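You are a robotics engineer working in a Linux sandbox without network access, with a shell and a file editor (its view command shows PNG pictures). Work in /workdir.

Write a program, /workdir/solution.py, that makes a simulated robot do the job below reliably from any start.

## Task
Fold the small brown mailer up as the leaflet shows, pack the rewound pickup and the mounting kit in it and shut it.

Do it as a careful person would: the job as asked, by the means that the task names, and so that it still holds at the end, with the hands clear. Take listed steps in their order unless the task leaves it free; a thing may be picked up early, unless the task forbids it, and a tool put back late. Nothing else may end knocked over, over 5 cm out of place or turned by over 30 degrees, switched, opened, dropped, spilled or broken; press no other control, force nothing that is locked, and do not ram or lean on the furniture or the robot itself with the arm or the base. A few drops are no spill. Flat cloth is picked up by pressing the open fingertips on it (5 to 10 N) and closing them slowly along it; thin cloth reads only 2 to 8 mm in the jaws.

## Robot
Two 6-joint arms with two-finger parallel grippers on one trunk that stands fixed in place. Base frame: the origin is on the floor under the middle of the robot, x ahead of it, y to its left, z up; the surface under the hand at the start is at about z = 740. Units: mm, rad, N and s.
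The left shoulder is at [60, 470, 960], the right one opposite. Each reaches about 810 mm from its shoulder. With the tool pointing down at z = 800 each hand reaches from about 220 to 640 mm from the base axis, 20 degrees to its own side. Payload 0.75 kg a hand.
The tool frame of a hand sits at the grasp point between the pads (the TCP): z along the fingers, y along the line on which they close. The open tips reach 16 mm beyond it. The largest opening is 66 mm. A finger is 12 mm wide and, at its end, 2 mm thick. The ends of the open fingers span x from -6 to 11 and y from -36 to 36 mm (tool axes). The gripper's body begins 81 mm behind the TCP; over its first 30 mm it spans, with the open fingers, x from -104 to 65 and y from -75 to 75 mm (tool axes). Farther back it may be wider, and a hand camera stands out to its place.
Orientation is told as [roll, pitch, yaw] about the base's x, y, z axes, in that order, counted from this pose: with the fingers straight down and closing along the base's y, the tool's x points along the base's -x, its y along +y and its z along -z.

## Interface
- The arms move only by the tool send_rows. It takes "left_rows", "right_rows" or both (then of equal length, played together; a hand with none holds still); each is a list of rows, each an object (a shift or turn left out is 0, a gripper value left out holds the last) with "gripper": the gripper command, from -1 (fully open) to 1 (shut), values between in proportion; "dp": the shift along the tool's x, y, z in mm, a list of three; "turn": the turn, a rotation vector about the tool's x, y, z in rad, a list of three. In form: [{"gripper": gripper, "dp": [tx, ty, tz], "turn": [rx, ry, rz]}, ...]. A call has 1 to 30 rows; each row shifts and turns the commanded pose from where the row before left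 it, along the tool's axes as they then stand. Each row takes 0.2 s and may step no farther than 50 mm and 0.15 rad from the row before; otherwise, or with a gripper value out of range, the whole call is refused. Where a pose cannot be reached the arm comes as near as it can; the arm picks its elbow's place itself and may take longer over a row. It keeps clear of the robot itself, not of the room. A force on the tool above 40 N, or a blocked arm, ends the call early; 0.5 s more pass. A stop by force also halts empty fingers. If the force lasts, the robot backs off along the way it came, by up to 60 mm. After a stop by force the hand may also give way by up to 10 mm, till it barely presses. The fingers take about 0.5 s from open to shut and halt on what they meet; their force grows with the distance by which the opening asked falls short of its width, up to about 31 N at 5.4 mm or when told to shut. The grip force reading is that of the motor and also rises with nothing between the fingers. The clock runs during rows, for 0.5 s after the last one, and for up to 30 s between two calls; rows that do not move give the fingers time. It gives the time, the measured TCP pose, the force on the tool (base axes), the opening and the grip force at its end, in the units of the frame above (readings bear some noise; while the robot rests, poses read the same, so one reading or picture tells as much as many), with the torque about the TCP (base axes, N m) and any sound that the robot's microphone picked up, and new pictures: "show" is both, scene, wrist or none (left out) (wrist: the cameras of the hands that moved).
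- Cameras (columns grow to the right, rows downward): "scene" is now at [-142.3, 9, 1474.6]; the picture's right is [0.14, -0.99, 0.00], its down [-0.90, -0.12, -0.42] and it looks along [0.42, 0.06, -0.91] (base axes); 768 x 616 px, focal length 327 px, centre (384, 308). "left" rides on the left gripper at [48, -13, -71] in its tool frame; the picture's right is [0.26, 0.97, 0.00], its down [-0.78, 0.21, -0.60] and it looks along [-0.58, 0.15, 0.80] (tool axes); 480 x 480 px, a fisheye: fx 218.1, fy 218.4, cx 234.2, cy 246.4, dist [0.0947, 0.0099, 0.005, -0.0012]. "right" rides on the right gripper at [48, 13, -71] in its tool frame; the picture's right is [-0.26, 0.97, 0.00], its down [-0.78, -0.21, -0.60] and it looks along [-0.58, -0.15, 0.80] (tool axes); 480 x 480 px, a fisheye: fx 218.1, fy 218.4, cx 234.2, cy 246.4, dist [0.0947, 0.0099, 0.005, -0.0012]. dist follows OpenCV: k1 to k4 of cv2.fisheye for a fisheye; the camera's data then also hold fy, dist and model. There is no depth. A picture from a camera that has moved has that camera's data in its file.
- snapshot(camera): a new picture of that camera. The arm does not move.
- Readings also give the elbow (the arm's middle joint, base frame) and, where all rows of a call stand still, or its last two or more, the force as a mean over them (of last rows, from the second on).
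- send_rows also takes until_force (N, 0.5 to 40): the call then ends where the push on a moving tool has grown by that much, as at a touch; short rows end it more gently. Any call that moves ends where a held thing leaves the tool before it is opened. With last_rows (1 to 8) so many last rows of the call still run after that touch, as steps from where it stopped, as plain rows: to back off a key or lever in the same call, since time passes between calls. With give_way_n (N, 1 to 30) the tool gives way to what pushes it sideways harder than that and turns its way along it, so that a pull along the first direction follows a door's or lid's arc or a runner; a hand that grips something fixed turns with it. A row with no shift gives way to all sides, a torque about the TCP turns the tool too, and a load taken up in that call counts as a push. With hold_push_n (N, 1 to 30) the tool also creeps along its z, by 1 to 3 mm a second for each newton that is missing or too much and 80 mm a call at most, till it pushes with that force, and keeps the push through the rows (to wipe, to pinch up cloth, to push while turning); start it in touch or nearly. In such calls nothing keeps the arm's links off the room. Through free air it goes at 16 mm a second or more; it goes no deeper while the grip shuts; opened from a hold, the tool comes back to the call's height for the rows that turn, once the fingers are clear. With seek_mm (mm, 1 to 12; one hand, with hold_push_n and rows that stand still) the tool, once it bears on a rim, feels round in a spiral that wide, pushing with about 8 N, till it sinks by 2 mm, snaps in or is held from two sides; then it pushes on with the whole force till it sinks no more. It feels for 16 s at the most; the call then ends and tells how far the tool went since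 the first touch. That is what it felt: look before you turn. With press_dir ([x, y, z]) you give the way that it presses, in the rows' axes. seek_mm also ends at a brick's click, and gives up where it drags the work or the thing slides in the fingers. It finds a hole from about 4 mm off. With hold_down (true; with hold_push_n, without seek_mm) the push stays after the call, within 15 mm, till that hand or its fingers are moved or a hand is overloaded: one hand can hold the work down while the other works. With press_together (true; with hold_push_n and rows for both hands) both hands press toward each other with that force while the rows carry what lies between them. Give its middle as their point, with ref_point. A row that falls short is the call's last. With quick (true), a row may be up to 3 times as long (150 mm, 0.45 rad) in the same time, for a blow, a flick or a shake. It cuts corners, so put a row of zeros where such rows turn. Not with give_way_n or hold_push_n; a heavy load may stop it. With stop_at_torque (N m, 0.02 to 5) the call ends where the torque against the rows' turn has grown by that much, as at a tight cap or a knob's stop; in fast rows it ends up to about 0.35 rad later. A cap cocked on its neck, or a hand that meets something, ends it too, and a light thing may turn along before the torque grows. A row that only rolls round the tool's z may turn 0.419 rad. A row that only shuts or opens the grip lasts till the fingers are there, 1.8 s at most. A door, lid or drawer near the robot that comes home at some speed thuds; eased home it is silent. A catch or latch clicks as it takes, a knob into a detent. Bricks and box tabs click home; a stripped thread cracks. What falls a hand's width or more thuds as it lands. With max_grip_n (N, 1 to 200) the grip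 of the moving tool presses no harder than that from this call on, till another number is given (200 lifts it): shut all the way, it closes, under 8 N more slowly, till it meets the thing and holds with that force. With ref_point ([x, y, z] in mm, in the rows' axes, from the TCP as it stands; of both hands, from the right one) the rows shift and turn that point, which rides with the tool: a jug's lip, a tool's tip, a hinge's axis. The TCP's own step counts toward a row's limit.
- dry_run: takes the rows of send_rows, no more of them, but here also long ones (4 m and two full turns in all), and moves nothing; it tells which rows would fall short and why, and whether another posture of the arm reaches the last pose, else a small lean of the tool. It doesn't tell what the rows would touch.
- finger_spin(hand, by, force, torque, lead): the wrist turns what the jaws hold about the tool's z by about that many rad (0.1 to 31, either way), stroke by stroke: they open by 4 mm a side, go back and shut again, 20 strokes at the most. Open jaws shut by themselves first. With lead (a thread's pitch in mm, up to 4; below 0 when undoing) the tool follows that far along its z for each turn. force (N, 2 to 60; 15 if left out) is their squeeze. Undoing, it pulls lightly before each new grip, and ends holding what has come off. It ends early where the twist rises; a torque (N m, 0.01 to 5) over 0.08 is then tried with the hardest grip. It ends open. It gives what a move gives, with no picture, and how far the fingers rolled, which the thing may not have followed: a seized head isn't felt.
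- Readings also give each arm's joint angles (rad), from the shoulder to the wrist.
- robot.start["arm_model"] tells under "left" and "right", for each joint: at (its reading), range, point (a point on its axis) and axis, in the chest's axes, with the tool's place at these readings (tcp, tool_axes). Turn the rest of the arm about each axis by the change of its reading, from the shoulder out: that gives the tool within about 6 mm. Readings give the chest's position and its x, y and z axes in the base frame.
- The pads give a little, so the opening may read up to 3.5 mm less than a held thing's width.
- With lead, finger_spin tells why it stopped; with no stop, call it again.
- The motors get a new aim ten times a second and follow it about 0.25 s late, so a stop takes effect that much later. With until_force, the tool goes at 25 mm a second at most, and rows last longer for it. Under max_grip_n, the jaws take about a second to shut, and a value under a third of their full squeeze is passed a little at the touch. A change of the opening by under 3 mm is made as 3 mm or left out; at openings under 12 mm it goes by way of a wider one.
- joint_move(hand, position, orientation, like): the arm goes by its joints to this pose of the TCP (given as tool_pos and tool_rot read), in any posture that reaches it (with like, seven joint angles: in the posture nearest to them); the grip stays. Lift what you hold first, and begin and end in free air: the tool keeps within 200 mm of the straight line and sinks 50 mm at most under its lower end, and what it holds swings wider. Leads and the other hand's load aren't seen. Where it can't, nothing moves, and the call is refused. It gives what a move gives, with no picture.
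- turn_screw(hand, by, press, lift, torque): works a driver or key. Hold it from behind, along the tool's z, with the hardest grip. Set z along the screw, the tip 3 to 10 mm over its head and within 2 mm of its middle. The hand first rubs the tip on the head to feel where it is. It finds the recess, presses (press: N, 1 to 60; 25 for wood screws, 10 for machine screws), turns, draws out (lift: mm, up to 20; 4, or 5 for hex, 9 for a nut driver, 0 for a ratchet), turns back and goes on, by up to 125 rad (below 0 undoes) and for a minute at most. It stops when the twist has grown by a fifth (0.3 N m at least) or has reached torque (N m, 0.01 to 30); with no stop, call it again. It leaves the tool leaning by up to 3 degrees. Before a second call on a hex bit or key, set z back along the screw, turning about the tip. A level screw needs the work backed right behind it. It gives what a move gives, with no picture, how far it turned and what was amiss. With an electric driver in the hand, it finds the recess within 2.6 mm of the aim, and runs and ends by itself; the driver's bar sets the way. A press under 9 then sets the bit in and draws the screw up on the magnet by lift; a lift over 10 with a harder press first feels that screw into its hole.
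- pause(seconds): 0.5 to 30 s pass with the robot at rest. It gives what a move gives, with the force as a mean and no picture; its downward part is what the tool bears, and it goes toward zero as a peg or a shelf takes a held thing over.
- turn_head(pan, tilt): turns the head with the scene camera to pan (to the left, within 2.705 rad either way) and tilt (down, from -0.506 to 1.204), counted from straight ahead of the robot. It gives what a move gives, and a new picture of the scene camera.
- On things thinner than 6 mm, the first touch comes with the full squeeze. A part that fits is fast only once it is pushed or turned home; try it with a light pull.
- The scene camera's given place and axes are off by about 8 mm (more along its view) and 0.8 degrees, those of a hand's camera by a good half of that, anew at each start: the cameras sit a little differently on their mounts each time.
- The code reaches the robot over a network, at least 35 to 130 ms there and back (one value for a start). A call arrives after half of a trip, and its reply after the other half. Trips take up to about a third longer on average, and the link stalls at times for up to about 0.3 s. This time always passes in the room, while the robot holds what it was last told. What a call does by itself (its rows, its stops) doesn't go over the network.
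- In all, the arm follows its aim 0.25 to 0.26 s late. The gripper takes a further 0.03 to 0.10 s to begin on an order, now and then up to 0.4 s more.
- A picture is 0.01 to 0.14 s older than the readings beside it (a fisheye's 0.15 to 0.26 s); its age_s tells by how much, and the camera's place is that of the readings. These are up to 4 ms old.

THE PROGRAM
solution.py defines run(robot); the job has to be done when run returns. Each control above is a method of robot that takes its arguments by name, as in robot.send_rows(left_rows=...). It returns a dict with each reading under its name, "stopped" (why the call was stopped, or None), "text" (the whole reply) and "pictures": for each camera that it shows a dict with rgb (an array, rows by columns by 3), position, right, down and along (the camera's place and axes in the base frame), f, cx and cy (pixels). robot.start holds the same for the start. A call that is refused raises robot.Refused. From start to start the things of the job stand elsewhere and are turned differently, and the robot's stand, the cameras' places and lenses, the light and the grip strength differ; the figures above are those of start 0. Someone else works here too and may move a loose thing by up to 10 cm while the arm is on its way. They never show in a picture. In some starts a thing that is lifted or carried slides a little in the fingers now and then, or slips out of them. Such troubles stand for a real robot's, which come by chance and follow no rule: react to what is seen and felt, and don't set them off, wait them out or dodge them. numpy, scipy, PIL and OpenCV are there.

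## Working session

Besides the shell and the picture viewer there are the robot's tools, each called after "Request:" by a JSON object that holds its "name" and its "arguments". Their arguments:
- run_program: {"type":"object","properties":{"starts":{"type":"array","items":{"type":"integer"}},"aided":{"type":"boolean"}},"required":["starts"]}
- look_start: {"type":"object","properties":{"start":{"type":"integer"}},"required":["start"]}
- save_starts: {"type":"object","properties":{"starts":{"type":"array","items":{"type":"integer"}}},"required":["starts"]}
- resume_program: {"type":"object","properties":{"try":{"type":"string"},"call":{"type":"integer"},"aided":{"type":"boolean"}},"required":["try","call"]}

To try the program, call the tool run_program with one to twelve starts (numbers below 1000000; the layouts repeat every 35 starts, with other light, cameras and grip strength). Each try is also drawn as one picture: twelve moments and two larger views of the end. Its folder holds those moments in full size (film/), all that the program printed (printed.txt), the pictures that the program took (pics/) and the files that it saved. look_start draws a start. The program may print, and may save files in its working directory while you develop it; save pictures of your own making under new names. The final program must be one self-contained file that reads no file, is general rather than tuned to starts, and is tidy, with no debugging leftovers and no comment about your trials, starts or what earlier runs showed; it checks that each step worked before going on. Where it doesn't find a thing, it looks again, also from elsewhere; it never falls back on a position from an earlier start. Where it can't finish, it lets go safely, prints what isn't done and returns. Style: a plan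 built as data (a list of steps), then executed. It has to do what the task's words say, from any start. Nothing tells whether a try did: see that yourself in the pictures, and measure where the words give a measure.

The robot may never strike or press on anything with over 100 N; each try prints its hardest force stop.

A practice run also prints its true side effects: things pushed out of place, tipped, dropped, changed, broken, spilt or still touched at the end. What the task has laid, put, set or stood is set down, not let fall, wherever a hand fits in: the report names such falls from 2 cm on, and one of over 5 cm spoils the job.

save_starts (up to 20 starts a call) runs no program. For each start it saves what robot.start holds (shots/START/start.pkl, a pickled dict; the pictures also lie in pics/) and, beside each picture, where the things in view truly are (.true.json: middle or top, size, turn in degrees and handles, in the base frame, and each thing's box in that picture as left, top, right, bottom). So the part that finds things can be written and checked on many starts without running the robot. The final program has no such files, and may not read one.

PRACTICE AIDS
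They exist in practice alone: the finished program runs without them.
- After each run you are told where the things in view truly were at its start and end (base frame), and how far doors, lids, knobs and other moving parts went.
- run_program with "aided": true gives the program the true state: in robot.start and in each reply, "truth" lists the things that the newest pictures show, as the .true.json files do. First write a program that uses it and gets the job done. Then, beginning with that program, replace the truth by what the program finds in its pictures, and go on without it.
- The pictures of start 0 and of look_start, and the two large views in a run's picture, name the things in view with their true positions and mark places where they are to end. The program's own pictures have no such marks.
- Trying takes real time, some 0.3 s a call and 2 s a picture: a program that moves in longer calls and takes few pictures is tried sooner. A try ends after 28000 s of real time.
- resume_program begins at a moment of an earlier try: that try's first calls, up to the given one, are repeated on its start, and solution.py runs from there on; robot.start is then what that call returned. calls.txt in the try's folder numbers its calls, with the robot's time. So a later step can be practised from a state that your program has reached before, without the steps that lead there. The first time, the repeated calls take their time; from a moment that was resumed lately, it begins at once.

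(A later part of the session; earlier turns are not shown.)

View /workdir/v/a.png

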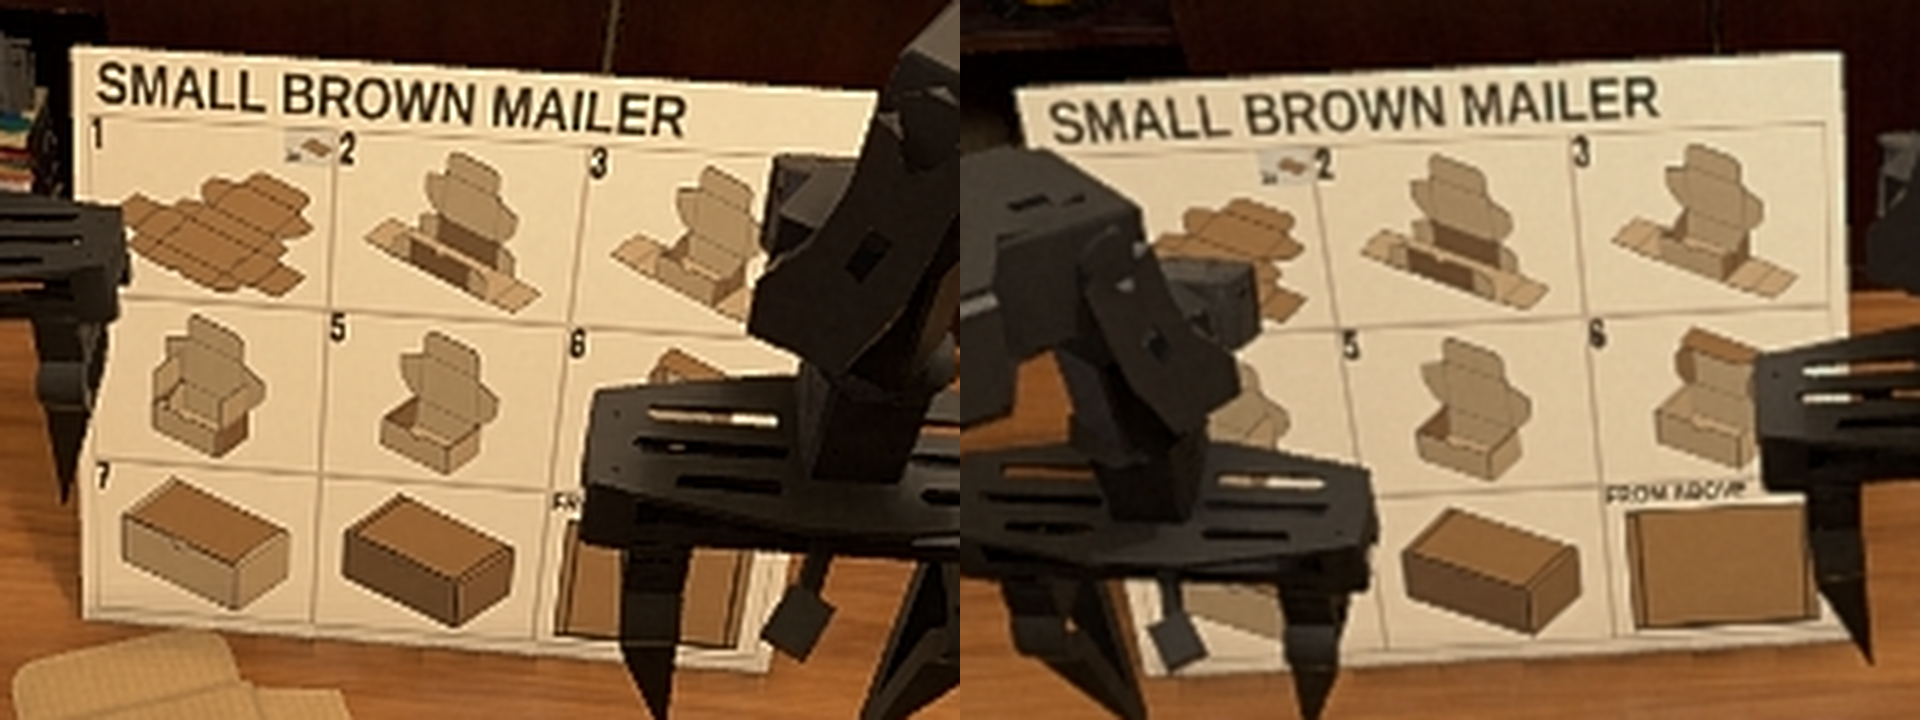

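```bash
cd /workdir
cat > solution.py <<'E'
import numpy as np, time, pickle
from scipy.spatial.transform import Rotation as Rot
def run(robot):
    def P(r,tag):
        print(tag, r['time'], r['stopped'], r['left_tool_pos'], r['left_tool_rot'], r['left_contact_force'], '|', r['right_tool_pos'], r['right_tool_rot'], r['right_contact_force'])
    s=robot.start
    P(s,'start'); print(s.keys()); print(dir(robot))
    for i in range(3):
        t=time.time()
        r=robot.send_rows(left_rows=[{}]*2); P(r,'zero'); print(time.time()-t)
    print(r['text']); print(r.keys())
    for i in range(3):
        r=robot.send_rows(left_rows=[{'dp':[0,0,20]}]*2); P(r,'down40')
    for i in range(3):
        r=robot.send_rows(left_rows=[{'dp':[0,0,-20]}]*2); P(r,'up40')
    for i in range(8):
        r=robot.send_rows(left_rows=[{'dp':[0,1,0]}]); P(r,'y1')
    for i in range(8):
        r=robot.send_rows(left_rows=[{'dp':[0,-1,0]}]); P(r,'y-1')
    for i in range(6):
        r=robot.send_rows(left_rows=[{'dp':[0,0,1]}]); P(r,'z1')
    for i in range(6):
        r=robot.send_rows(left_rows=[{'dp':[0,0,-1]}]); P(r,'z-1')
    r=robot.dry_run(left_rows=[{'dp':[0,0,100]}]); print(r)
    r=robot.dry_run(left_rows=[{'dp':[0,-600,100]}]); print(r)
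    r=robot.snapshot(camera='left'); print(r.keys(), r['text'])
    r=robot.turn_head(pan=0.1,tilt=0.95); print(r['text'])
    r=robot.send_rows(left_rows=[{'turn':[0,0,0.3]}]*5,right_rows=[{'turn':[0,0,0.3],'gripper':1}]*5,show='both'); P(r,'rot'); print(r['text'])
    r=robot.send_rows(left_rows=[{'dp':[0,0,30]}]*10,until_force=5,show='both'); P(r,'touch'); print(r['text'])
    for i in range(3):
        r=robot.send_rows(left_rows=[{}]*2); P(r,'zero')
    r=robot.send_rows(left_rows=[{'dp':[0,0,-20]}]*2); P(r,'up40')
E
```

```text
(no output)
```

Request:
{"name": "run_program", "arguments": {"starts": [7], "aided": true}}

```text
start 7: the program ran to its end; ended at 38 s after 47 calls; force stops 0; side effects: none; picture: runs/003_start7/film.png
truly, at the start (base frame, mm): small brown mailer middle [302.0, 68.0, 741.0], turned -88.0 degrees; rewound pickup middle [410.0, -174.0, 756.0], turned 130.0 degrees; small brown mailer inside top [306.0, 68.0, 743.0], turned -88.0 degrees; mounting kit middle [347.0, -226.0, 756.0], turned 130.0 degrees; small brown mailer back wall middle [383.0, 71.0, 741.0], turned to -0.0 degrees (shut 90.0, open 0.0); small brown mailer left back ear middle [378.0, 173.0, 741.0], turned to 0.0 degrees (shut 90.0, open 0.0); small brown mailer left outer wall middle [298.0, 181.0, 741.0], turned to -0.0 degrees (shut 90.0, open 0.0); small brown mailer front wall middle [222.0, 65.0, 741.0], turned to 0.0 degrees (shut 90.0, open 0.0); small brown mailer left wall top middle [297.0, 214.0, 741.0], turned to -0.0 degrees (shut 90.0, open 0.0); small brown mailer left front ear middle [219.0, 168.0, 741.0], turned to -0.0 degrees (shut 90.0, open 0.0); small brown mailer lid middle [463.0, 74.0, 741.0], turned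 to -0.0 degrees (shut 90.0, open 0.0); small brown mailer right back ear middle [385.0, -31.0, 741.0], turned to 0.0 degrees (shut 90.0, open 0.0); small brown mailer left lid wing middle [459.0, 167.0, 741.0], turned to 0.0 degrees (shut 90.0, open 0.0); small brown mailer left inner wall middle [296.0, 246.0, 741.0], turned to -0.0 degrees (shut 90.0, open 0.0); small brown mailer right outer wall middle [306.0, -45.0, 741.0], turned to -0.0 degrees (shut 90.0, open 0.0); small brown mailer right front ear middle [226.0, -37.0, 741.0], turned to -0.0 degrees (shut 90.0, open 0.0)
truly, at the end (base frame, mm): small brown mailer middle [302.0, 68.0, 741.0], turned -88.0 degrees; rewound pickup middle [410.0, -174.0, 756.0], turned 130.0 degrees; small brown mailer inside top [306.0, 68.0, 743.0], turned -88.0 degrees; mounting kit middle [347.0, -226.0, 756.0], turned 130.0 degrees; small brown mailer back wall middle [383.0, 71.0, 741.0], turned to -0.0 degrees (shut 90.0, open 0.0); small brown mailer left back ear middle [378.0, 173.0, 741.0], turned to 0.0 degrees (shut 90.0, open 0.0); small brown mailer left outer wall middle [298.0, 181.0, 741.0], turned to -0.0 degrees (shut 90.0, open 0.0); small brown mailer front wall middle [222.0, 65.0, 741.0], turned to 0.0 degrees (shut 90.0, open 0.0); order board middle [376.0, -202.0, 744.0], turned 130.0 degrees; small brown mailer left wall top middle [297.0, 214.0, 741.0], turned to -0.0 degrees (shut 90.0, open 0.0); small brown mailer left front ear middle [219.0, 168.0, 741.0], turned to -0.0 degrees (shut 90.0, open 0.0); small brown mailer lid middle [463.0, 74.0, 741.0], turned to -0.0 degrees (shut 90.0, open 0.0); small brown mailer right back ear middle [385.0, -31.0, 741.0], turned to 0.0 degrees (shut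 90.0, open 0.0); small brown mailer left lid wing middle [459.0, 167.0, 741.0], turned to 0.0 degrees (shut 90.0, open 0.0); small brown mailer left inner wall middle [296.0, 246.0, 741.0], turned to -0.0 degrees (shut 90.0, open 0.0); small brown mailer right outer wall middle [306.0, -45.0, 741.0], turned to -0.0 degrees (shut 90.0, open 0.0)
truly, parts that move: small brown mailer back wall turns from 90 (shut) to 0 (open) degrees: -0 at the start, -0 to -0 on the way, -0 at the end; small brown mailer left back ear turns from 90 (shut) to 0 (open) degrees: 0 at the start, 0 to 0 on the way, 0 at the end; small brown mailer left outer wall turns from 90 (shut) to 0 (open) degrees: -0 at the start, -0 to -0 on the way, -0 at the end; small brown mailer front wall turns from 90 (shut) to 0 (open) degrees: 0 at the start, 0 to 0 on the way, 0 at the end; small brown mailer left wall top turns from 90 (shut) to 0 (open) degrees: -0 at the start, -0 to -0 on the way, -0 at the end; small brown mailer left front ear turns from 90 (shut) to 0 (open) degrees: -0 at the start, -0 to -0 on the way, -0 at the end; small brown mailer lid turns from 90 (shut) to 0 (open) degrees: -0 at the start, -0 to -0 on the way, -0 at the end; small brown mailer right back ear turns from 90 (shut) to 0 (open) degrees: 0 at the start, 0 to 0 on the way, 0 at the end
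int angles: [0.915, 0.34, 0.0, 1.335, -0.002, 1.482, -0.579]
left_elbow: [155.0, 346.0, 1222.9]
right_tool_pos: [362.3, -207.3, 1054.0]
right_tool_rot: [-0.016, -0.007, -1.489]
right_contact_force: [-3.5, -2.2, -0.9]
right_moment: [-0.23, 0.16, 0.05]
right_opening: 0.0
right_gripper_force: 24.9
right_joint angles: [0.714, 0.15, 0.0, 1.4, 0.003, 1.607, 2.203]
right_elbow: [137.8, -402.0, 1248.0]
left joints allow a turn about the tool's z of: [2.443, -3.491]
right joints allow a turn about the tool's z of: [0.698, -5.236]
chest position: [-0.1, 0.2, 960.0]
chest axes: [[1.0, 0.0, 0.0], [0.0, 1.0, 0.0], [0.0, 0.0, 1.0]]
head pan, tilt: [0.101, 0.948]
touch 34.2 stopped in row 1 (left hand): the force on the tool changed by as much as was asked; the commanded pose now lies on the row's line, as far along as the tool got [336.3, 112.0, 990.4] [-0.003, 0.008, -1.497] [0.9, 1.3, -2.0] | [362.3, -207.2, 1054.0] [-0.016, -0.007, -1.496] [1.3, 0.5, 0.5]
time: 34.2
left_tool_pos: [336.3, 112.0, 990.4]
left_tool_rot: [-0.003, 0.008, -1.497]
left_contact_force: [0.9, 1.3, -2.0]
left_moment: [-0.31, -0.1, 0.05]
left_opening: 65.9
left_gripper_force: 0.1
left_joint angles: [0.915, 0.34, 0.0, 1.34, -0.002, 1.471, -0.585]
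left_elbow: [155.0, 346.0, 1222.9]
right_tool_pos: [362.3, -207.2, 1054.0]
right_tool_rot: [-0.016, -0.007, -1.496]
right_contact_force: [1.3, 0.5, 0.5]
right_moment: [0.01, 0.12, 0.05]
right_opening: 0.0
right_gripper_force: 24.1
right_joint angles: [0.714, 0.15, 0.0, 1.4, 0.003, 1.607, 2.208]
right_elbow: [137.8, -402.0, 1248.0]
left joints allow a turn about the tool's z of: [2.443, -3.491]
chest position: [-0.1, 0.2, 960.0]
chest axes: [[1.0, 0.0, 0.0], [0.0, 1.0, 0.0], [0.0, 0.0, 1.0]]
head pan, tilt: [0.101, 0.948]
stopped in row 1 (left hand): the force on the tool changed by as much as was asked; the commanded pose now lies on the row's line, as far along as the tool got
zero 35.2 None [336.1, 112.2, 990.5] [-0.005, 0.01, -1.497] [-3.1, 4.3, -4.0] | [362.3, -207.1, 1054.0] [-0.016, -0.007, -1.496] [0.7, 0.8, 1.9]
zero 36.1 None [336.1, 112.2, 990.6] [-0.005, 0.01, -1.497] [-2.5, 2.9, -2.1] | [362.3, -207.1, 1054.0] [-0.016, -0.007, -1.494] [-0.4, 0.7, 1.1]
zero 37.1 None [336.2, 112.2, 990.8] [-0.005, 0.008, -1.497] [-2.0, 2.5, -1.5] | [362.3, -207.1, 1053.9] [-0.016, -0.007, -1.494] [0.5, -0.6, 0.8]
up40 38.0 None [336.0, 111.7, 1024.9] [-0.011, 0.019, -1.499] [-3.0, 4.9, -6.6] | [362.3, -207.1, 1053.9] [-0.016, -0.007, -1.494] [0.5, 0.4, -0.1]
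```

```bash
cd /workdir; ls runs runs/003_start7 runs/003_start7/*/ ; head -c 9000 runs/003_start7/printed.txt | cut -c1-420; head -5 runs/003_start7/calls.txt
```

```text
runs:
003_start7

runs/003_start7:
calls.txt
film
film.png
pics
printed.txt
solution.py

runs/003_start7/film/:
00_0s.png
01_6s.png
02_11s.png
03_11s.png
04_16s.png
05_22s.png
06_27s.png
07_32s.png
08_33s.png
09_33s.png
10_34s.png
11_38s.png

runs/003_start7/pics/:
000_left.json
000_left.png
000_right.json
000_right.png
000_scene.json
000_scene.png
045_left.json
045_left.png
046_scene.json
046_scene.png
047_left.json
047_left.png
047_right.json
047_right.png
047_scene.json
047_scene.png
048_left.json
048_left.png
048_scene.json
048_scene.png
start 0.0 None [336.3, 112.2, 993.4] [0.012, 0.007, -0.002] [0.9, -0.5, -0.1] | [363.4, -207.0, 1054.2] [-0.009, 0.011, 0.0] [0.3, 0.5, 0.5]
dict_keys(['stopped', 'text', 'time', 'left_tool_pos', 'left_tool_rot', 'left_contact_force', 'left_moment', 'left_opening', 'left_gripper_force', 'left_joint angles', 'left_elbow', 'right_tool_pos', 'right_tool_rot', 'right_contact_force', 'right_moment', 'right_opening', 'right_gripper_force', 'right_joint angles', 'right_elbow', 'chest position', 'chest axes', 'head pan, tilt', 'truth', 'pictures', 'arm_model'])
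['Refused', '__class__', '__delattr__', '__dict__', '__dir__', '__doc__', '__eq__', '__firstlineno__', '__format__', '__ge__', '__getattr__', '__getattribute__', '__getstate__', '__gt__', '__hash__', '__init__', '__init_subclass__', '__le__', '__lt__', '__module__', '__ne__', '__new__', '__reduce__', '__reduce_ex__', '__repr__', '__setattr__', '__sizeof__', '__static_attributes__', '__str__', '__subclasshook__', '__w
zero 1.0 None [336.5, 112.2, 993.4] [0.012, 0.005, -0.002] [0.2, -1.0, 1.6] | [363.9, -206.6, 1054.1] [-0.005, 0.007, 0.002] [6.3, 4.4, 5.8]
1.4197895526885986
zero 1.9 None [336.5, 112.2, 993.3] [0.012, 0.005, -0.002] [1.5, -1.1, 1.2] | [363.8, -206.6, 1053.9] [-0.007, 0.007, 0.002] [5.4, 5.7, 4.4]
1.1741383075714111
zero 2.9 None [336.5, 112.2, 993.3] [0.012, 0.005, -0.002] [0.4, -0.8, 1.1] | [363.8, -206.7, 1053.8] [-0.007, 0.009, 0.0] [5.0, 4.6, 3.9]
1.3807177543640137
time: 2.9
left_tool_pos: [336.5, 112.2, 993.3]
left_tool_rot: [0.012, 0.005, -0.002]
left_contact_force: [0.4, -0.8, 1.1]
left_mean force: [0.93, -0.6, 1.16]
left_moment: [0.14, 0.18, 0.02]
left_opening: 65.9
left_gripper_force: 0.0
left_joint angles: [0.915, 0.34, 0.0, 1.33, -0.002, 1.485, 0.911]
left_elbow: [154.9, 346.0, 1223.0]
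right_tool_pos: [363.8, -206.7, 1053.8]
right_tool_rot: [-0.007, 0.009, 0.0]
right_contact_force: [5.0, 4.6, 3.9]
right_mean force: [5.34, 4.71, 4.31]
right_moment: [-0.25, 0.18, -0.03]
right_opening: 65.9
right_gripper_force: 0.0
right_joint angles: [0.714, 0.152, 0.0, 1.398, 0.002, 1.602, 0.712]
right_elbow: [139.0, -402.0, 1248.1]
left joints allow a turn about the tool's z of: [3.84, -2.094]
chest position: [-0.1, 0.2, 960.0]
chest axes: [[1.0, 0.0, 0.0], [0.0, 1.0, 0.0], [0.0, 0.0, 1.0]]
head pan, tilt: [-0.026, 1.098]
dict_keys(['stopped', 'text', 'time', 'left_tool_pos', 'left_tool_rot', 'left_contact_force', 'left_mean force', 'left_moment', 'left_opening', 'left_gripper_force', 'left_joint angles', 'left_elbow', 'right_tool_pos', 'right_tool_rot', 'right_contact_force', 'right_mean force', 'right_moment', 'right_opening', 'right_gripper_force', 'right_joint angles', 'right_elbow', "left joints allow a turn about the tool's z of
down40 3.9 None [338.0, 110.7, 962.0] [-0.002, -0.003, -0.002] [1.6, -1.1, 5.6] | [363.7, -206.7, 1053.7] [-0.007, 0.009, 0.0] [4.4, 5.0, 4.0]
down40 4.8 None [337.2, 111.1, 921.7] [0.0, -0.003, -0.002] [1.8, -1.6, 4.2] | [363.8, -206.7, 1053.7] [-0.007, 0.009, 0.0] [3.6, 3.5, 3.3]
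down40 5.8 None [337.5, 111.7, 882.3] [0.0, -0.005, -0.002] [1.1, -1.0, 4.7] | [363.7, -206.7, 1053.7] [-0.007, 0.009, 0.0] [4.5, 3.1, 2.9]
up40 6.7 None [334.0, 115.5, 900.8] [0.031, 0.021, -0.002] [0.6, 0.4, -6.6] | [363.7, -206.7, 1053.6] [-0.007, 0.009, 0.0] [4.1, 2.0, 3.2]
up40 7.7 None [334.7, 113.8, 940.3] [0.031, 0.021, -0.002] [0.9, -0.3, -6.4] | [363.7, -206.7, 1053.5] [-0.007, 0.009, 0.0] [3.1, 2.0, 2.0]
up40 8.7 None [334.6, 113.4, 980.0] [0.031, 0.021, -0.003] [-0.7, 0.0, -7.2] | [363.7, -206.8, 1053.5] [-0.007, 0.009, 0.0] [2.8, 2.1, 2.6]
y1 9.5 None [334.7, 113.2, 981.4] [0.031, 0.021, -0.003] [2.4, -3.3, -5.1] | [363.6, -206.8, 1053.4] [-0.007, 0.009, 0.0] [2.5, 2.8, 2.5]
y1 10.2 None [334.8, 113.2, 981.7] [0.03, 0.019, -0.004] [2.7, -5.6, -4.1] | [363.6, -206.8, 1053.4] [-0.007, 0.009, 0.0] [1.6, 2.3, 2.4]
y1 11.0 None [335.2, 113.7, 982.6] [0.028, 0.018, -0.002] [4.8, -8.3, -4.1] | [363.6, -206.8, 1053.4] [-0.007, 0.009, 0.0] [3.3, 1.7, 1.0]
y1 11.7 None [335.9, 114.4, 983.8] [0.026, 0.016, -0.002] [10.1, -14.2, 1.5] | [363.6, -206.8, 1053.3] [-0.007, 0.009, 0.0] [2.1, 1.7, 1.9]
y1 12.5 None [335.7, 114.8, 984.0] [0.026, 0.016, -0.002] [10.5, -13.9, 1.5] | [363.6, -206.8, 1053.3] [-0.007, 0.009, 0.0] [2.0, 2.9, 0.9]
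y1 13.3 None [335.4, 115.5, 984.2] [0.028, 0.017, -0.002] [10.2, -14.5, 2.7] | [363.6, -206.8, 1053.3] [-0.007, 0.009, 0.0] [1.8, 0.6, 2.1]
y1 14.1 None [335.9, 116.7, 984.2] [0.028, 0.017, -0.002] [10.6, -14.5, 2.2] | [363.6, -206.8, 1053.3] [-0.007, 0.009, 0.0] [1.6, 1.2, 2.0]
y1 14.8 None [336.5, 118.0, 984.3] [0.028, 0.017, -0.002] [10.9, -14.4, 2.5] | [363.5, -206.8, 1053.3] [-0.007, 0.009, 0.0] [2.2, 2.0, 0.3]
y-1 15.6 None [336.5, 118.2, 984.5] [0.028, 0.017, -0.002] [6.9, -9.8, -0.2] | [363.5, -206.8, 1053.2] [-0.007, 0.009, 0.0] [1.7, 1.5, 1.0]
y-1 16.4 None [336.5, 118.2, 984.6] [0.028, 0.017, -0.002] [6.2, -9.9, 0.0] | [363.5, -206.8, 1053.2] [-0.007, 0.009, 0.0] [0.2, 1.3, 0.8]
y-1 17.1 None [336.5, 118.2, 984.8] [0.026, 0.017, -0.002] [-0.4, 0.1, -5.2] | [363.5, -206.8, 1053.2] [-0.007, 0.009, 0.0] [1.9, 1.2, -0.1]
y-1 17.9 None [337.0, 117.5, 986.1] [0.025, 0.014, -0.002] [-1.9, 3.3, -6.9] | [363.5, -206.8, 1053.2] [-0.007, 0.009, 0.0] [0.5, 1.3, 0.9]
y-1 18.6 None [336.6, 116.9, 987.0] [0.023, 0.014, -0.002] [-1.8, 3.8, -6.2] | [363.5, -206.9, 1053.2] [-0.007, 0.009, 0.0] [1.7, 1.2, 0.3]
y-1 19.4 None [336.7, 115.9, 988.5] [0.021, 0.01, -0.002] [-3.9, 4.5, -5.3] | [363.5, -206.9, 1053.2] [-0.007, 0.009, 0.0] [0.9, 1.6, 0.9]
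y-1 20.3 None [336.0, 115.1, 989.0] [0.019, 0.01, -0.002] [-4.1, 5.9, -5.6] | [363.5, -206.9, 1053.2] [-0.007, 0.009, 0.0] [1.1, 0.2, 0.6]
y-1 21.0 None [336.9, 114.2, 990.9] [0.016, 0.007, -0.002] [-5.7, 7.1, -5.0] | [363.5, -206.9, 1053.2] [-0.007, 0.009, 0.0] [1.0, 0.9, 0.4]
z1 21.8 None [336.3, 113.5, 991.1] [0.016, 0.007, -0.002] [-3.4, 5.8, -4.0] | [363.5, -206.9, 1053.2] [-0.007, 0.009, 0.0] [1.1, 1.2, 0.4]
z1 22.6 None [336.4, 113.4, 991.2] [0.014, 0.007, -0.002] [-1.3, 1.8, -0.6] | [363.5, -206.9, 1053.2] [-0.007, 0.009, 0.0] [1.0, 1.1, 0.8]
z1 23.3 None [336.7, 112.7, 991.2] [0.012, 0.003, -0.002] [2.1, -1.8, 2.8] | [363.5, -206.9, 1053.2] [-0.007, 0.009, 0.0] [1.4, 1.1, 0.9]
z1 24.1 None [337.0, 112.3, 991.2] [0.009, 0.003, -0.002] [3.8, -2.7, 4.3] | [363.5, -206.9, 1053.2] [-0.007, 0.009, 0.0] [1.0, 0.6, 0.8]
z1 24.9 None [336.9, 112.3, 991.0] [0.009, 0.003, -0.002] [2.7, -3.2, 2.7] | [363.5, -206.9, 1053.2] [-0.007, 0.009, 0.0] [1.4, 0.9, 0.5]
z1 25.6 None [337.0, 112.0, 990.1] [0.009, 0.002, -0.002] [4.5, -4.9, 5.0] | [363.5, -206.9, 1053.2] [-0.007, 0.009, 0.0] [0.9, 1.0, 1.3]
z-1 26.4 None [337.0, 112.0, 990.0] [0.009, 0.002, -0.002] [0.5, 0.4, 0.2] | [363.5, -206.9, 1053.2] [-0.007, 0.009, 0.0] [0.4, 0.2, -0.2]
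z-1 27.1 None [336.9, 112.0, 989.9] [0.009, 0.002, -0.004] [-0.2, 1.0, 0.0] | [363.5, -206.9, 1053.3] [-0.007, 0.009, 0.0] [0.8, 0.9, 0.8]
z-1 27.9 None [336.9, 112.0, 989.9] [0.009, 0.002, -0.004] [-1.3, 3.3, -1.5] | [363.5, -206.9, 1053.3] [-0.007, 0.009, 0.0] [0.9, 1.0, 1.3]
z-1 28.7 None [335.9, 113.1, 990.1] [0.014, 0.005, -0.004] [-3.8, 7.0, -4.6] | [363.5, -206.9, 1053.3] [-0.005, 0.009, 0.0] [1.2, 0.3, 0.0]
z-1 29.4 None [335.9, 113.0, 990.3] [0.014, 0.005, -0.004] [-3.4, 5.8, -5.2] | [363.5, -206.8, 1053.3] [-0.005, 0.009, 0.0] [0.0, 1.0, 0.3]
z-1 30.2 None [336.0, 113.0, 991.4] [0.014, 0.005, -0.004] [-5.7, 7.4, -6.3] | [363.5, -206.8, 1053.3] [-0.005, 0.009, 0.0] [1.5, 0.2, 1.0]
{'stopped': None, 'text': 'every row is in reach', 'every row is in reach': '', 'truth': [{'name': 'small brown mailer', 'centre': [302.0, 68.0, 741.0], 'size': [166.0, 103.0, 3.0], 'yaw': -88.0, 'tilt': 0, 'foot_top_z': [740.0, 743.0]}, {'name': 'rewound pickup', 'centre': [410.0, -174.0, 756.0], 'size': [84.0, 22.0, 17.0], 'yaw': 130.0, 'tilt': 0, 'foot_top_z': [748.0, 765.0]}, {'name': 'small brown mailer inside',
1 1.0 s send_rows
2 1.9 s send_rows
3 2.9 s send_rows
4 3.9 s send_rows
5 4.8 s send_rows
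```

View /workdir/runs/003_start7/film.png

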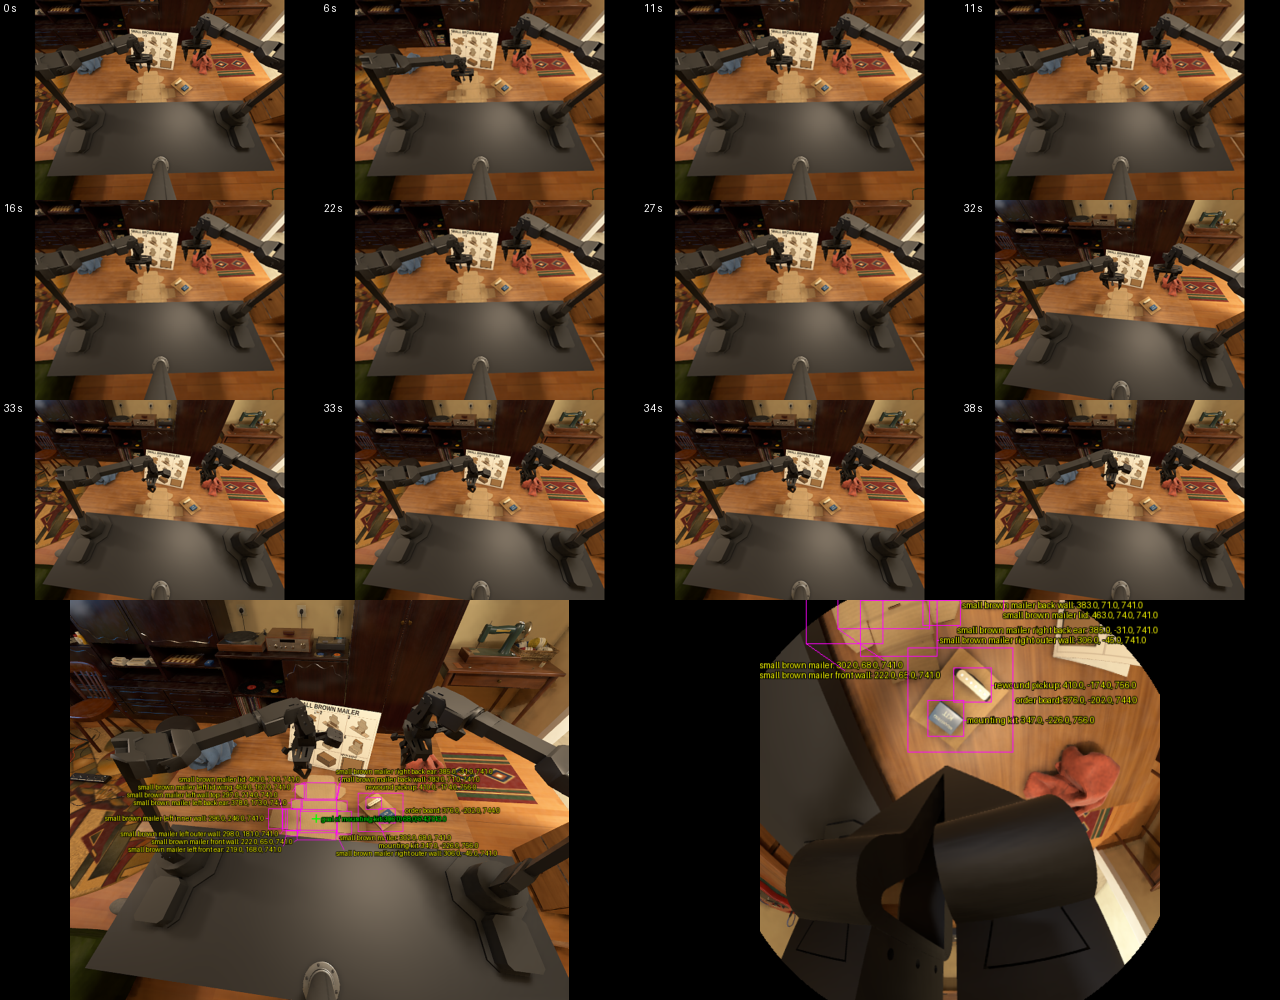

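```bash
cd /workdir && mkdir -p src && cat > src/kin.py <<'E'
import math
import numpy as np
import cv2

SIDE = {"left": 1.0, "right": -1.0}
UPPER = math.hypot(60.0, 300.0)
CRANK = math.atan2(60.0, 300.0)
FOREARM = 300.0
HAND = 199.8
LOW = np.array([-3.054, -1.815, 0.035, -3.054, -1.832, -3.054])
HIGH = np.array([3.054, 1.221, 3.106, 3.054, 2.199, 3.054])
EX, EY, EZ = np.eye(3)


def vec(*a):
    return np.array(a, float)


def unit(v):
    v = np.asarray(v, float)
    return v / (np.linalg.norm(v) + 1e-12)


def rot(axis, angle=1.0):
    return cv2.Rodrigues(np.asarray(axis, float) * angle)[0]


def rotvec(R):
    v = vec(R[2, 1] - R[1, 2], R[0, 2] - R[2, 0], R[1, 0] - R[0, 1]) / 2
    s, c = np.linalg.norm(v), (np.trace(R) - 1) / 2
    if s < 1e-6 and c < 0:
        return cv2.Rodrigues(R)[0].ravel()
    return v * (math.atan2(s, c) / s) if s > 1e-12 else v


def pose(R=None, p=None):
    T = np.eye(4)
    if R is not None:
        T[:3, :3] = R
    if p is not None:
        T[:3, 3] = p
    return T


def inv(T):
    return pose(T[:3, :3].T, -T[:3, :3].T @ T[:3, 3])


def apply(T, p):
    return np.asarray(p, float) @ T[:3, :3].T + T[:3, 3]


def wrap(a):
    return (a + math.pi) % (2 * math.pi) - math.pi


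def read_pose(reply, hand):
    r, p, y = reply[hand + "_tool_rot"]
    R = rot(EZ, y) @ rot(EY, p) @ rot(EX, r) @ np.diag([-1.0, 1.0, -1.0])
    return pose(R, reply[hand + "_tool_pos"])


def read_joints(reply, hand):
    q = np.delete(np.array(reply[hand + "_joint angles"], float), 2)
    q[[0, 3, 5]] *= -SIDE[hand]
    return q


def shoulder(hand):
    return vec(60.0, 470.0 * SIDE[hand], 960.0)


def chain(hand, q):
    """The tool's pose, and each joint's axis and a point on it."""
    R1 = rot(EZ, q[0])
    s = shoulder(hand)
    elbow = s + R1 @ vec(math.sin(q[1] + CRANK), 0, math.cos(q[1] + CRANK)) * UPPER
    R3 = R1 @ rot(EY, q[1] + q[2])
    wrist = elbow + R3[:, 2] * FOREARM
    R4 = R3 @ rot(EZ, q[3])
    R = R4 @ rot(EY, q[4]) @ rot(EZ, q[5])
    axes = np.array([EZ, R1[:, 1], R1[:, 1], R3[:, 2], R4[:, 1], R[:, 2]])
    return pose(R, wrist + R[:, 2] * HAND), axes, np.array([s, s, elbow, wrist, wrist, wrist])


def fk(hand, q):
    return chain(hand, q)[0]


def jacobian(hand, q):
    T, axes, points = chain(hand, q)
    return np.vstack([np.cross(axes, T[:3, 3] - points).T, axes.T])


def ik(hand, T, near=None):
    """Joint angles for a tool pose, elbow up; they may lie outside the joints' ranges."""
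    w = T[:3, 3] - T[:3, 2] * HAND - shoulder(hand)
    r, d = math.hypot(w[0], w[1]), np.linalg.norm(w)
    bend = math.acos(np.clip((d * d - UPPER ** 2 - FOREARM ** 2) / (2 * UPPER * FOREARM), -1, 1))
    lean = math.atan2(r, w[2]) - math.atan2(FOREARM * math.sin(bend), UPPER + FOREARM * math.cos(bend))
    q = np.zeros(6)
    q[:3] = math.atan2(w[1], w[0]), lean - CRANK, bend + CRANK
    M = (rot(EZ, q[0]) @ rot(EY, q[1] + q[2])).T @ T[:3, :3]
    q[3:] = math.atan2(M[1, 2], M[0, 2]), math.acos(np.clip(M[2, 2], -1, 1)), math.atan2(M[2, 1], -M[2, 0])
    if near is not None:
        q[5] = near[5] + wrap(q[5] - near[5])
    return q
E
cat > src/devarm.py <<'E'


import pickle


class Dev:
    def __init__(self, robot):
        self.robot = robot
        self.r = robot.start
        self.cmd = {h: read_pose(self.r, h) for h in SIDE}
        self.log = []
        self.n = 0
        self.note('start')

    def note(self, tag):
        d = {k: v for k, v in self.r.items() if k != 'pictures'}
        d['pics'] = {c: {k: v for k, v in p.items()} for c, p in (self.r.get('pictures') or {}).items()}
        d['cmd'] = {h: self.cmd[h].copy() for h in SIDE}
        d['tag'] = tag
        self.log.append(d)

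    def save(self):
        pickle.dump(self.log, open('log.pkl', 'wb'))

    def go(self, hand, T, grip=None, step=40, tag='', rest=0, **kw):
        A = self.cmd[hand]
        w = rotvec(A[:3, :3].T @ T[:3, :3])
        n = max(1, int(math.ceil(max(np.linalg.norm(T[:3, 3] - A[:3, 3]) / step, np.linalg.norm(w) / 0.14))))
        rows = []
        P = A
        for i in range(1, n + 1):
            Q = pose(A[:3, :3] @ rot(w, i / n), A[:3, 3] + (T[:3, 3] - A[:3, 3]) * i / n)
            D = inv(P) @ Q
            rows.append({'dp': D[:3, 3].tolist(), 'turn': rotvec(D[:3, :3]).tolist()})
            if grip is not None:
                rows[-1]['gripper'] = grip
            P = Q
        rows += [{}] * rest
        for i in range(0, len(rows), 30):
            self.r = self.robot.send_rows(**{hand + '_rows': rows[i:i + 30]}, **kw)
        self.cmd[hand] = T.copy()
        self.note(hand + ' ' + tag)
        return self.r

    def snap(self, cam, tag=''):
        r = self.robot.snapshot(camera=cam)
        self.r = dict(self.r, pictures=r['pictures'], truth=r.get('truth'))
        self.note('snap ' + cam + ' ' + tag)


def aim(z, xhint):
    z = unit(z)
    x = unit(np.asarray(xhint, float) - z * np.dot(xhint, z))
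    return np.column_stack([x, np.cross(z, x), z])
E
cat > src/e1.py <<'E'


def run(robot):
    D = Dev(robot)
    rng = np.random.default_rng(1)
    park = {'left': pose(aim(-EZ, -EX), [330, 380, 950]), 'right': pose(aim(-EZ, -EX), [330, -330, 950])}
    D.go('right', park['right'])
    for hand in ('left', 'right'):
        for i in range(22):
            while True:
                p = vec(rng.uniform(290, 400), rng.uniform(-20, 200) if hand == 'left' else rng.uniform(-60, 130), rng.uniform(790, 880))
                h = math.atan2(p[1] - shoulder(hand)[1], p[0] - 60)
                a = h + rng.uniform(-1.7, 1.7)
                z = vec(math.cos(a), math.sin(a), 0) * math.tan(rng.uniform(0, 0.7)) - EZ
                b = h + math.pi + rng.uniform(-1.8, 1.8)
                T = pose(aim(z, vec(math.cos(b), math.sin(b), 0)), p)
                q = ik(hand, T)
                if np.all(q > LOW + .15) and np.all(q < HIGH - .15) and abs(q[5] - ik(hand, D.cmd[hand])[5]) < 2.8 and q[4] > .4 and (p - T[:3, 2] * 100)[0] > 270:
                    break
            D.go(hand, T, grip=1 if i > 3 else -1, tag='pose', rest=1)
            D.snap(hand)
            if i % 2 == 0:
                T = T.copy(); T[:3, 3] += unit(rng.normal(size=3)) * 25
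                D.go(hand, T, step=8, tag='small')
        D.go(hand, park[hand])
    D.snap('scene')
    D.save()
E
cat src/kin.py src/devarm.py src/e1.py > solution.py
python3 - <<'E'
import sys; sys.path.insert(0,'/workdir/src')
from kin import *
import pickle
for i in (0,5):
  d=pickle.load(open(f'/workdir/shots/{i}/start.pkl','rb'))
  for h in SIDE:
    q=read_joints(d,h);T=read_pose(d,h)
    print(np.round((inv(T)@fk(h,q))[:3,3],2),np.round(ik(h,T)-q,4))
E
```

```text
[-0.52  0.03 -0.26] [-0.0004 -0.0011  0.0023 -0.0004 -0.0007 -0.0006]
[ 0.03  0.4  -0.34] [-0.0003 -0.0001  0.0013 -0.0005  0.0004  0.0008]
[-0.7  -0.38 -0.02] [-0.0008 -0.0023  0.0033  0.0009 -0.0007 -0.001 ]
[0.03 0.72 0.31] [-0.0007 -0.0035  0.0044 -0.0006 -0.0025  0.0013]
```

Request:
{"name": "run_program", "arguments": {"starts": [7,15,42], "aided": true}}

```text
start 7: the program ran to its end; ended at 150 s after 114 calls; force stops 0; side effects: none; picture: runs/004_start7/film.png
truly, at the start (base frame, mm): small brown mailer middle [302.0, 68.0, 741.0], turned -88.0 degrees; rewound pickup middle [410.0, -174.0, 756.0], turned 130.0 degrees; small brown mailer inside top [306.0, 68.0, 743.0], turned -88.0 degrees; mounting kit middle [347.0, -226.0, 756.0], turned 130.0 degrees; small brown mailer back wall middle [383.0, 71.0, 741.0], turned to -0.0 degrees (shut 90.0, open 0.0); small brown mailer left back ear middle [378.0, 173.0, 741.0], turned to 0.0 degrees (shut 90.0, open 0.0); small brown mailer left outer wall middle [298.0, 181.0, 741.0], turned to -0.0 degrees (shut 90.0, open 0.0); small brown mailer front wall middle [222.0, 65.0, 741.0], turned to 0.0 degrees (shut 90.0, open 0.0); small brown mailer left wall top middle [297.0, 214.0, 741.0], turned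 to -0.0 degrees (shut 90.0, open 0.0); small brown mailer left front ear middle [219.0, 168.0, 741.0], turned to -0.0 degrees (shut 90.0, open 0.0); small brown mailer lid middle [463.0, 74.0, 741.0], turned to -0.0 degrees (shut 90.0, open 0.0); small brown mailer right back ear middle [385.0, -31.0, 741.0], turned to 0.0 degrees (shut 90.0, open 0.0); small brown mailer left lid wing middle [459.0, 167.0, 741.0], turned to 0.0 degrees (shut 90.0, open 0.0); small brown mailer left inner wall middle [296.0, 246.0, 741.0], turned to -0.0 degrees (shut 90.0, open 0.0); small brown mailer right outer wall middle [306.0, -45.0, 741.0], turned to -0.0 degrees (shut 90.0, open 0.0); small brown mailer right front ear middle [226.0, -37.0, 741.0], turned to -0.0 degrees (shut 90.0, open 0.0)
truly, at the end (base frame, mm): small brown mailer middle [302.0, 68.0, 741.0], turned -88.0 degrees; rewound pickup middle [410.0, -174.0, 756.0], turned 130.0 degrees; small brown mailer inside top [306.0, 68.0, 743.0], turned -88.0 degrees; mounting kit middle [347.0, -226.0, 756.0], turned 130.0 degrees; order board middle [376.0, -202.0, 744.0], turned 130.0 degrees; small brown mailer left inner wall middle [296.0, 246.0, 741.0], turned to -0.0 degrees (shut 90.0, open 0.0); small brown mailer left wall top middle [297.0, 214.0, 741.0], turned to -0.0 degrees (shut 90.0, open 0.0); small brown mailer left outer wall middle [298.0, 181.0, 741.0], turned to -0.0 degrees (shut 90.0, open 0.0); small brown mailer left back ear middle [378.0, 173.0, 741.0], turned to 0.0 degrees (shut 90.0, open 0.0); small brown mailer right inner wall middle [309.0, -109.0, 741.0], turned to -0.0 degrees (shut 90.0, open 0.0); small brown mailer left front ear middle [219.0, 168.0, 741.0], turned to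 -0.0 degrees (shut 90.0, open 0.0); small brown mailer left lid wing middle [459.0, 167.0, 741.0], turned to 0.0 degrees (shut 90.0, open 0.0); small brown mailer right wall top middle [308.0, -78.0, 741.0], turned to -0.0 degrees (shut 90.0, open 0.0); small brown mailer right outer wall middle [306.0, -45.0, 741.0], turned to -0.0 degrees (shut 90.0, open 0.0); red band t-shirt middle [627.0, -423.0, 777.0], its own corners (two of the hem, then the upper outer ends) [[686.0, -397.0, 741.0], [636.0, -444.0, 741.0], [522.0, -411.0, 745.0], [601.0, -382.0, 741.0]], the middle of its top edge [615.0, -409.0, 816.0], 16% lying open; small brown mailer right back ear middle [385.0, -31.0, 741.0], turned to 0.0 degrees (shut 90.0, open 0.0)
truly, parts that move: small brown mailer back wall turns from 90 (shut) to 0 (open) degrees: -0 at the start, -0 to -0 on the way, -0 at the end; small brown mailer left back ear turns from 90 (shut) to 0 (open) degrees: 0 at the start, 0 to 0 on the way, 0 at the end; small brown mailer left outer wall turns from 90 (shut) to 0 (open) degrees: -0 at the start, -0 to -0 on the way, -0 at the end; small brown mailer front wall turns from 90 (shut) to 0 (open) degrees: 0 at the start, 0 to 0 on the way, 0 at the end; small brown mailer left wall top turns from 90 (shut) to 0 (open) degrees: -0 at the start, -0 to -0 on the way, -0 at the end; small brown mailer left front ear turns from 90 (shut) to 0 (open) degrees: -0 at the start, -0 to -0 on the way, -0 at the end; small brown mailer lid turns from 90 (shut) to 0 (open) degrees: -0 at the start, -0 to -0 on the way, -0 at the end; small brown mailer right back ear turns from 90 (shut) to 0 (open) degrees: 0 at the start, 0 to 0 on the way, 0 at the end

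start 15: the program ran to its end; ended at 158 s after 114 calls; force stops 0; side effects: none; picture: runs/004_start15/film.png
truly, at the start (base frame, mm): small brown mailer middle [327.0, 102.0, 741.0], turned -64.0 degrees; rewound pickup middle [320.0, -186.0, 756.0], turned -148.0 degrees; small brown mailer inside top [331.0, 104.0, 743.0], turned -64.0 degrees; mounting kit middle [363.0, -256.0, 756.0], turned -148.0 degrees; order board middle [343.0, -223.0, 744.0], turned -148.0 degrees; small brown mailer back wall middle [400.0, 138.0, 741.0], turned to -0.0 degrees (shut 90.0, open 0.0); small brown mailer left outer wall middle [277.0, 203.0, 741.0], turned to -0.0 degrees (shut 90.0, open 0.0); small brown mailer left back ear middle [353.0, 229.0, 741.0], turned to 0.0 degrees (shut 90.0, open 0.0); small brown mailer right inner wall middle [406.0, -57.0, 741.0], turned to -0.0 degrees (shut 90.0, open 0.0); small brown mailer front wall middle [255.0, 66.0, 741.0], turned to 0.0 degrees (shut 90.0, open 0.0); small brown mailer left wall top middle [263.0, 233.0, 741.0], turned to -0.0 degrees (shut 90.0, open 0.0); small brown mailer left front ear middle [211.0, 159.0, 741.0], turned to -0.0 degrees (shut 90.0, open 0.0); small brown mailer right wall top middle [392.0, -29.0, 741.0], turned to -0.0 degrees (shut 90.0, open 0.0); small brown mailer left inner wall middle [249.0, 261.0, 741.0], turned to -0.0 degrees (shut 90.0, open 0.0); small brown mailer lid middle [471.0, 173.0, 741.0], turned to -0.0 degrees (shut 90.0, open 0.0); small brown mailer right front ear middle [302.0, -25.0, 741.0], turned to -0.0 degrees (shut 90.0, open 0.0)
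truly, at the end (base frame, mm): small brown mailer middle [327.0, 102.0, 741.0], turned -64.0 degrees; rewound pickup middle [320.0, -186.0, 756.0], turned -148.0 degrees; small brown mailer inside top [331.0, 104.0, 743.0], turned -64.0 degrees; mounting kit middle [363.0, -256.0, 756.0], turned -148.0 degrees; order board middle [343.0, -223.0, 744.0], turned -148.0 degrees; small brown mailer left inner wall middle [249.0, 261.0, 741.0], turned to -0.0 degrees (shut 90.0, open 0.0); small brown mailer left back ear middle [353.0, 229.0, 741.0], turned to 0.0 degrees (shut 90.0, open 0.0); small brown mailer left lid wing middle [430.0, 257.0, 741.0], turned to 0.0 degrees (shut 90.0, open 0.0); small brown mailer left wall top middle [263.0, 233.0, 741.0], turned to -0.0 degrees (shut 90.0, open 0.0); small brown mailer left outer wall middle [277.0, 203.0, 741.0], turned to -0.0 degrees (shut 90.0, open 0.0); small brown mailer lid middle [471.0, 173.0, 741.0], turned to -0.0 degrees (shut 90.0, open 0.0); small brown mailer left front ear middle [211.0, 159.0, 741.0], turned to -0.0 degrees (shut 90.0, open 0.0); small brown mailer back wall middle [400.0, 138.0, 741.0], turned to -0.0 degrees (shut 90.0, open 0.0); small brown mailer tuck flap middle [539.0, 207.0, 741.0], turned to -0.0 degrees (shut 90.0, open 0.0); small brown mailer right inner wall middle [406.0, -57.0, 741.0], turned to -0.0 degrees (shut 90.0, open 0.0); small brown mailer right front ear middle [302.0, -25.0, 741.0], turned to -0.0 degrees (shut 90.0, open 0.0)
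truly, parts that move: small brown mailer back wall turns from 90 (shut) to 0 (open) degrees: -0 at the start, -0 to -0 on the way, -0 at the end; small brown mailer left outer wall turns from 90 (shut) to 0 (open) degrees: -0 at the start, -0 to -0 on the way, -0 at the end; small brown mailer left back ear turns from 90 (shut) to 0 (open) degrees: 0 at the start, 0 to 0 on the way, 0 at the end; small brown mailer right inner wall turns from 90 (shut) to 0 (open) degrees: -0 at the start, -0 to -0 on the way, -0 at the end; small brown mailer front wall turns from 90 (shut) to 0 (open) degrees: 0 at the start, 0 to 0 on the way, 0 at the end; small brown mailer left wall top turns from 90 (shut) to 0 (open) degrees: -0 at the start, -0 to -0 on the way, -0 at the end; small brown mailer left front ear turns from 90 (shut) to 0 (open) degrees: -0 at the start, -0 to -0 on the way, -0 at the end; small brown mailer right wall top turns from 90 (shut) to 0 (open) degrees: -0 at the start, -0 to -0 on the way, -0 at the end

start 42: the program ran to its end; ended at 147 s after 114 calls; force stops 0; side effects: none; picture: runs/004_start42/film.png
truly, at the start (base frame, mm): small brown mailer middle [302.0, 68.0, 741.0], turned -88.0 degrees; rewound pickup middle [410.0, -174.0, 756.0], turned 130.0 degrees; small brown mailer inside top [306.0, 68.0, 743.0], turned -88.0 degrees; mounting kit middle [347.0, -226.0, 756.0], turned 130.0 degrees; order board middle [376.0, -202.0, 744.0], turned 130.0 degrees; small brown mailer left outer wall middle [298.0, 181.0, 741.0], turned to -0.0 degrees (shut 90.0, open 0.0); small brown mailer left back ear middle [378.0, 173.0, 741.0], turned to 0.0 degrees (shut 90.0, open 0.0); small brown mailer back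 wall middle [383.0, 71.0, 741.0], turned to -0.0 degrees (shut 90.0, open 0.0); small brown mailer left wall top middle [297.0, 214.0, 741.0], turned to -0.0 degrees (shut 90.0, open 0.0); small brown mailer left front ear middle [219.0, 168.0, 741.0], turned to -0.0 degrees (shut 90.0, open 0.0); small brown mailer front wall middle [222.0, 65.0, 741.0], turned to 0.0 degrees (shut 90.0, open 0.0); small brown mailer left inner wall middle [296.0, 246.0, 741.0], turned to -0.0 degrees (shut 90.0, open 0.0); small brown mailer right inner wall middle [309.0, -109.0, 741.0], turned to -0.0 degrees (shut 90.0, open 0.0); small brown mailer left lid wing middle [459.0, 167.0, 741.0], turned to 0.0 degrees (shut 90.0, open 0.0); small brown mailer lid middle [463.0, 74.0, 741.0], turned to -0.0 degrees (shut 90.0, open 0.0); small brown mailer right wall top middle [308.0, -78.0, 741.0], turned to -0.0 degrees (shut 90.0, open 0.0)
truly, at the end (base frame, mm): small brown mailer middle [302.0, 68.0, 741.0], turned -88.0 degrees; rewound pickup middle [410.0, -174.0, 756.0], turned 130.0 degrees; small brown mailer inside top [306.0, 68.0, 743.0], turned -88.0 degrees; mounting kit middle [347.0, -226.0, 756.0], turned 130.0 degrees; order board middle [376.0, -202.0, 744.0], turned 130.0 degrees; small brown mailer left inner wall middle [296.0, 246.0, 741.0], turned to -0.0 degrees (shut 90.0, open 0.0); small brown mailer left wall top middle [297.0, 214.0, 741.0], turned to -0.0 degrees (shut 90.0, open 0.0); small brown mailer left outer wall middle [298.0, 181.0, 741.0], turned to -0.0 degrees (shut 90.0, open 0.0); small brown mailer left back ear middle [378.0, 173.0, 741.0], turned to 0.0 degrees (shut 90.0, open 0.0); small brown mailer right inner wall middle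 [309.0, -109.0, 741.0], turned to -0.0 degrees (shut 90.0, open 0.0); small brown mailer left front ear middle [219.0, 168.0, 741.0], turned to -0.0 degrees (shut 90.0, open 0.0); small brown mailer left lid wing middle [459.0, 167.0, 741.0], turned to 0.0 degrees (shut 90.0, open 0.0); small brown mailer right wall top middle [308.0, -78.0, 741.0], turned to -0.0 degrees (shut 90.0, open 0.0); small brown mailer right outer wall middle [306.0, -45.0, 741.0], turned to -0.0 degrees (shut 90.0, open 0.0); red band t-shirt middle [627.0, -423.0, 777.0], its own corners (two of the hem, then the upper outer ends) [[686.0, -397.0, 741.0], [636.0, -444.0, 741.0], [522.0, -411.0, 745.0], [601.0, -382.0, 741.0]], the middle of its top edge [615.0, -409.0, 816.0], 16% lying open; small brown mailer right back ear middle [385.0, -31.0, 741.0], turned to 0.0 degrees (shut 90.0, open 0.0)
truly, parts that move: small brown mailer left outer wall turns from 90 (shut) to 0 (open) degrees: -0 at the start, -0 to -0 on the way, -0 at the end; small brown mailer left back ear turns from 90 (shut) to 0 (open) degrees: 0 at the start, 0 to 0 on the way, 0 at the end; small brown mailer back wall turns from 90 (shut) to 0 (open) degrees: -0 at the start, -0 to -0 on the way, -0 at the end; small brown mailer left wall top turns from 90 (shut) to 0 (open) degrees: -0 at the start, -0 to -0 on the way, -0 at the end; small brown mailer left front ear turns from 90 (shut) to 0 (open) degrees: -0 at the start, -0 to -0 on the way, -0 at the end; small brown mailer front wall turns from 90 (shut) to 0 (open) degrees: 0 at the start, 0 to 0 on the way, 0 at the end; small brown mailer left inner wall turns from 90 (shut) to 0 (open) degrees: -0 at the start, -0 to -0 on the way, -0 at the end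; small brown mailer right inner wall turns from 90 (shut) to 0 (open) degrees: -0 at the start, -0 to -0 on the way, -0 at the end
```

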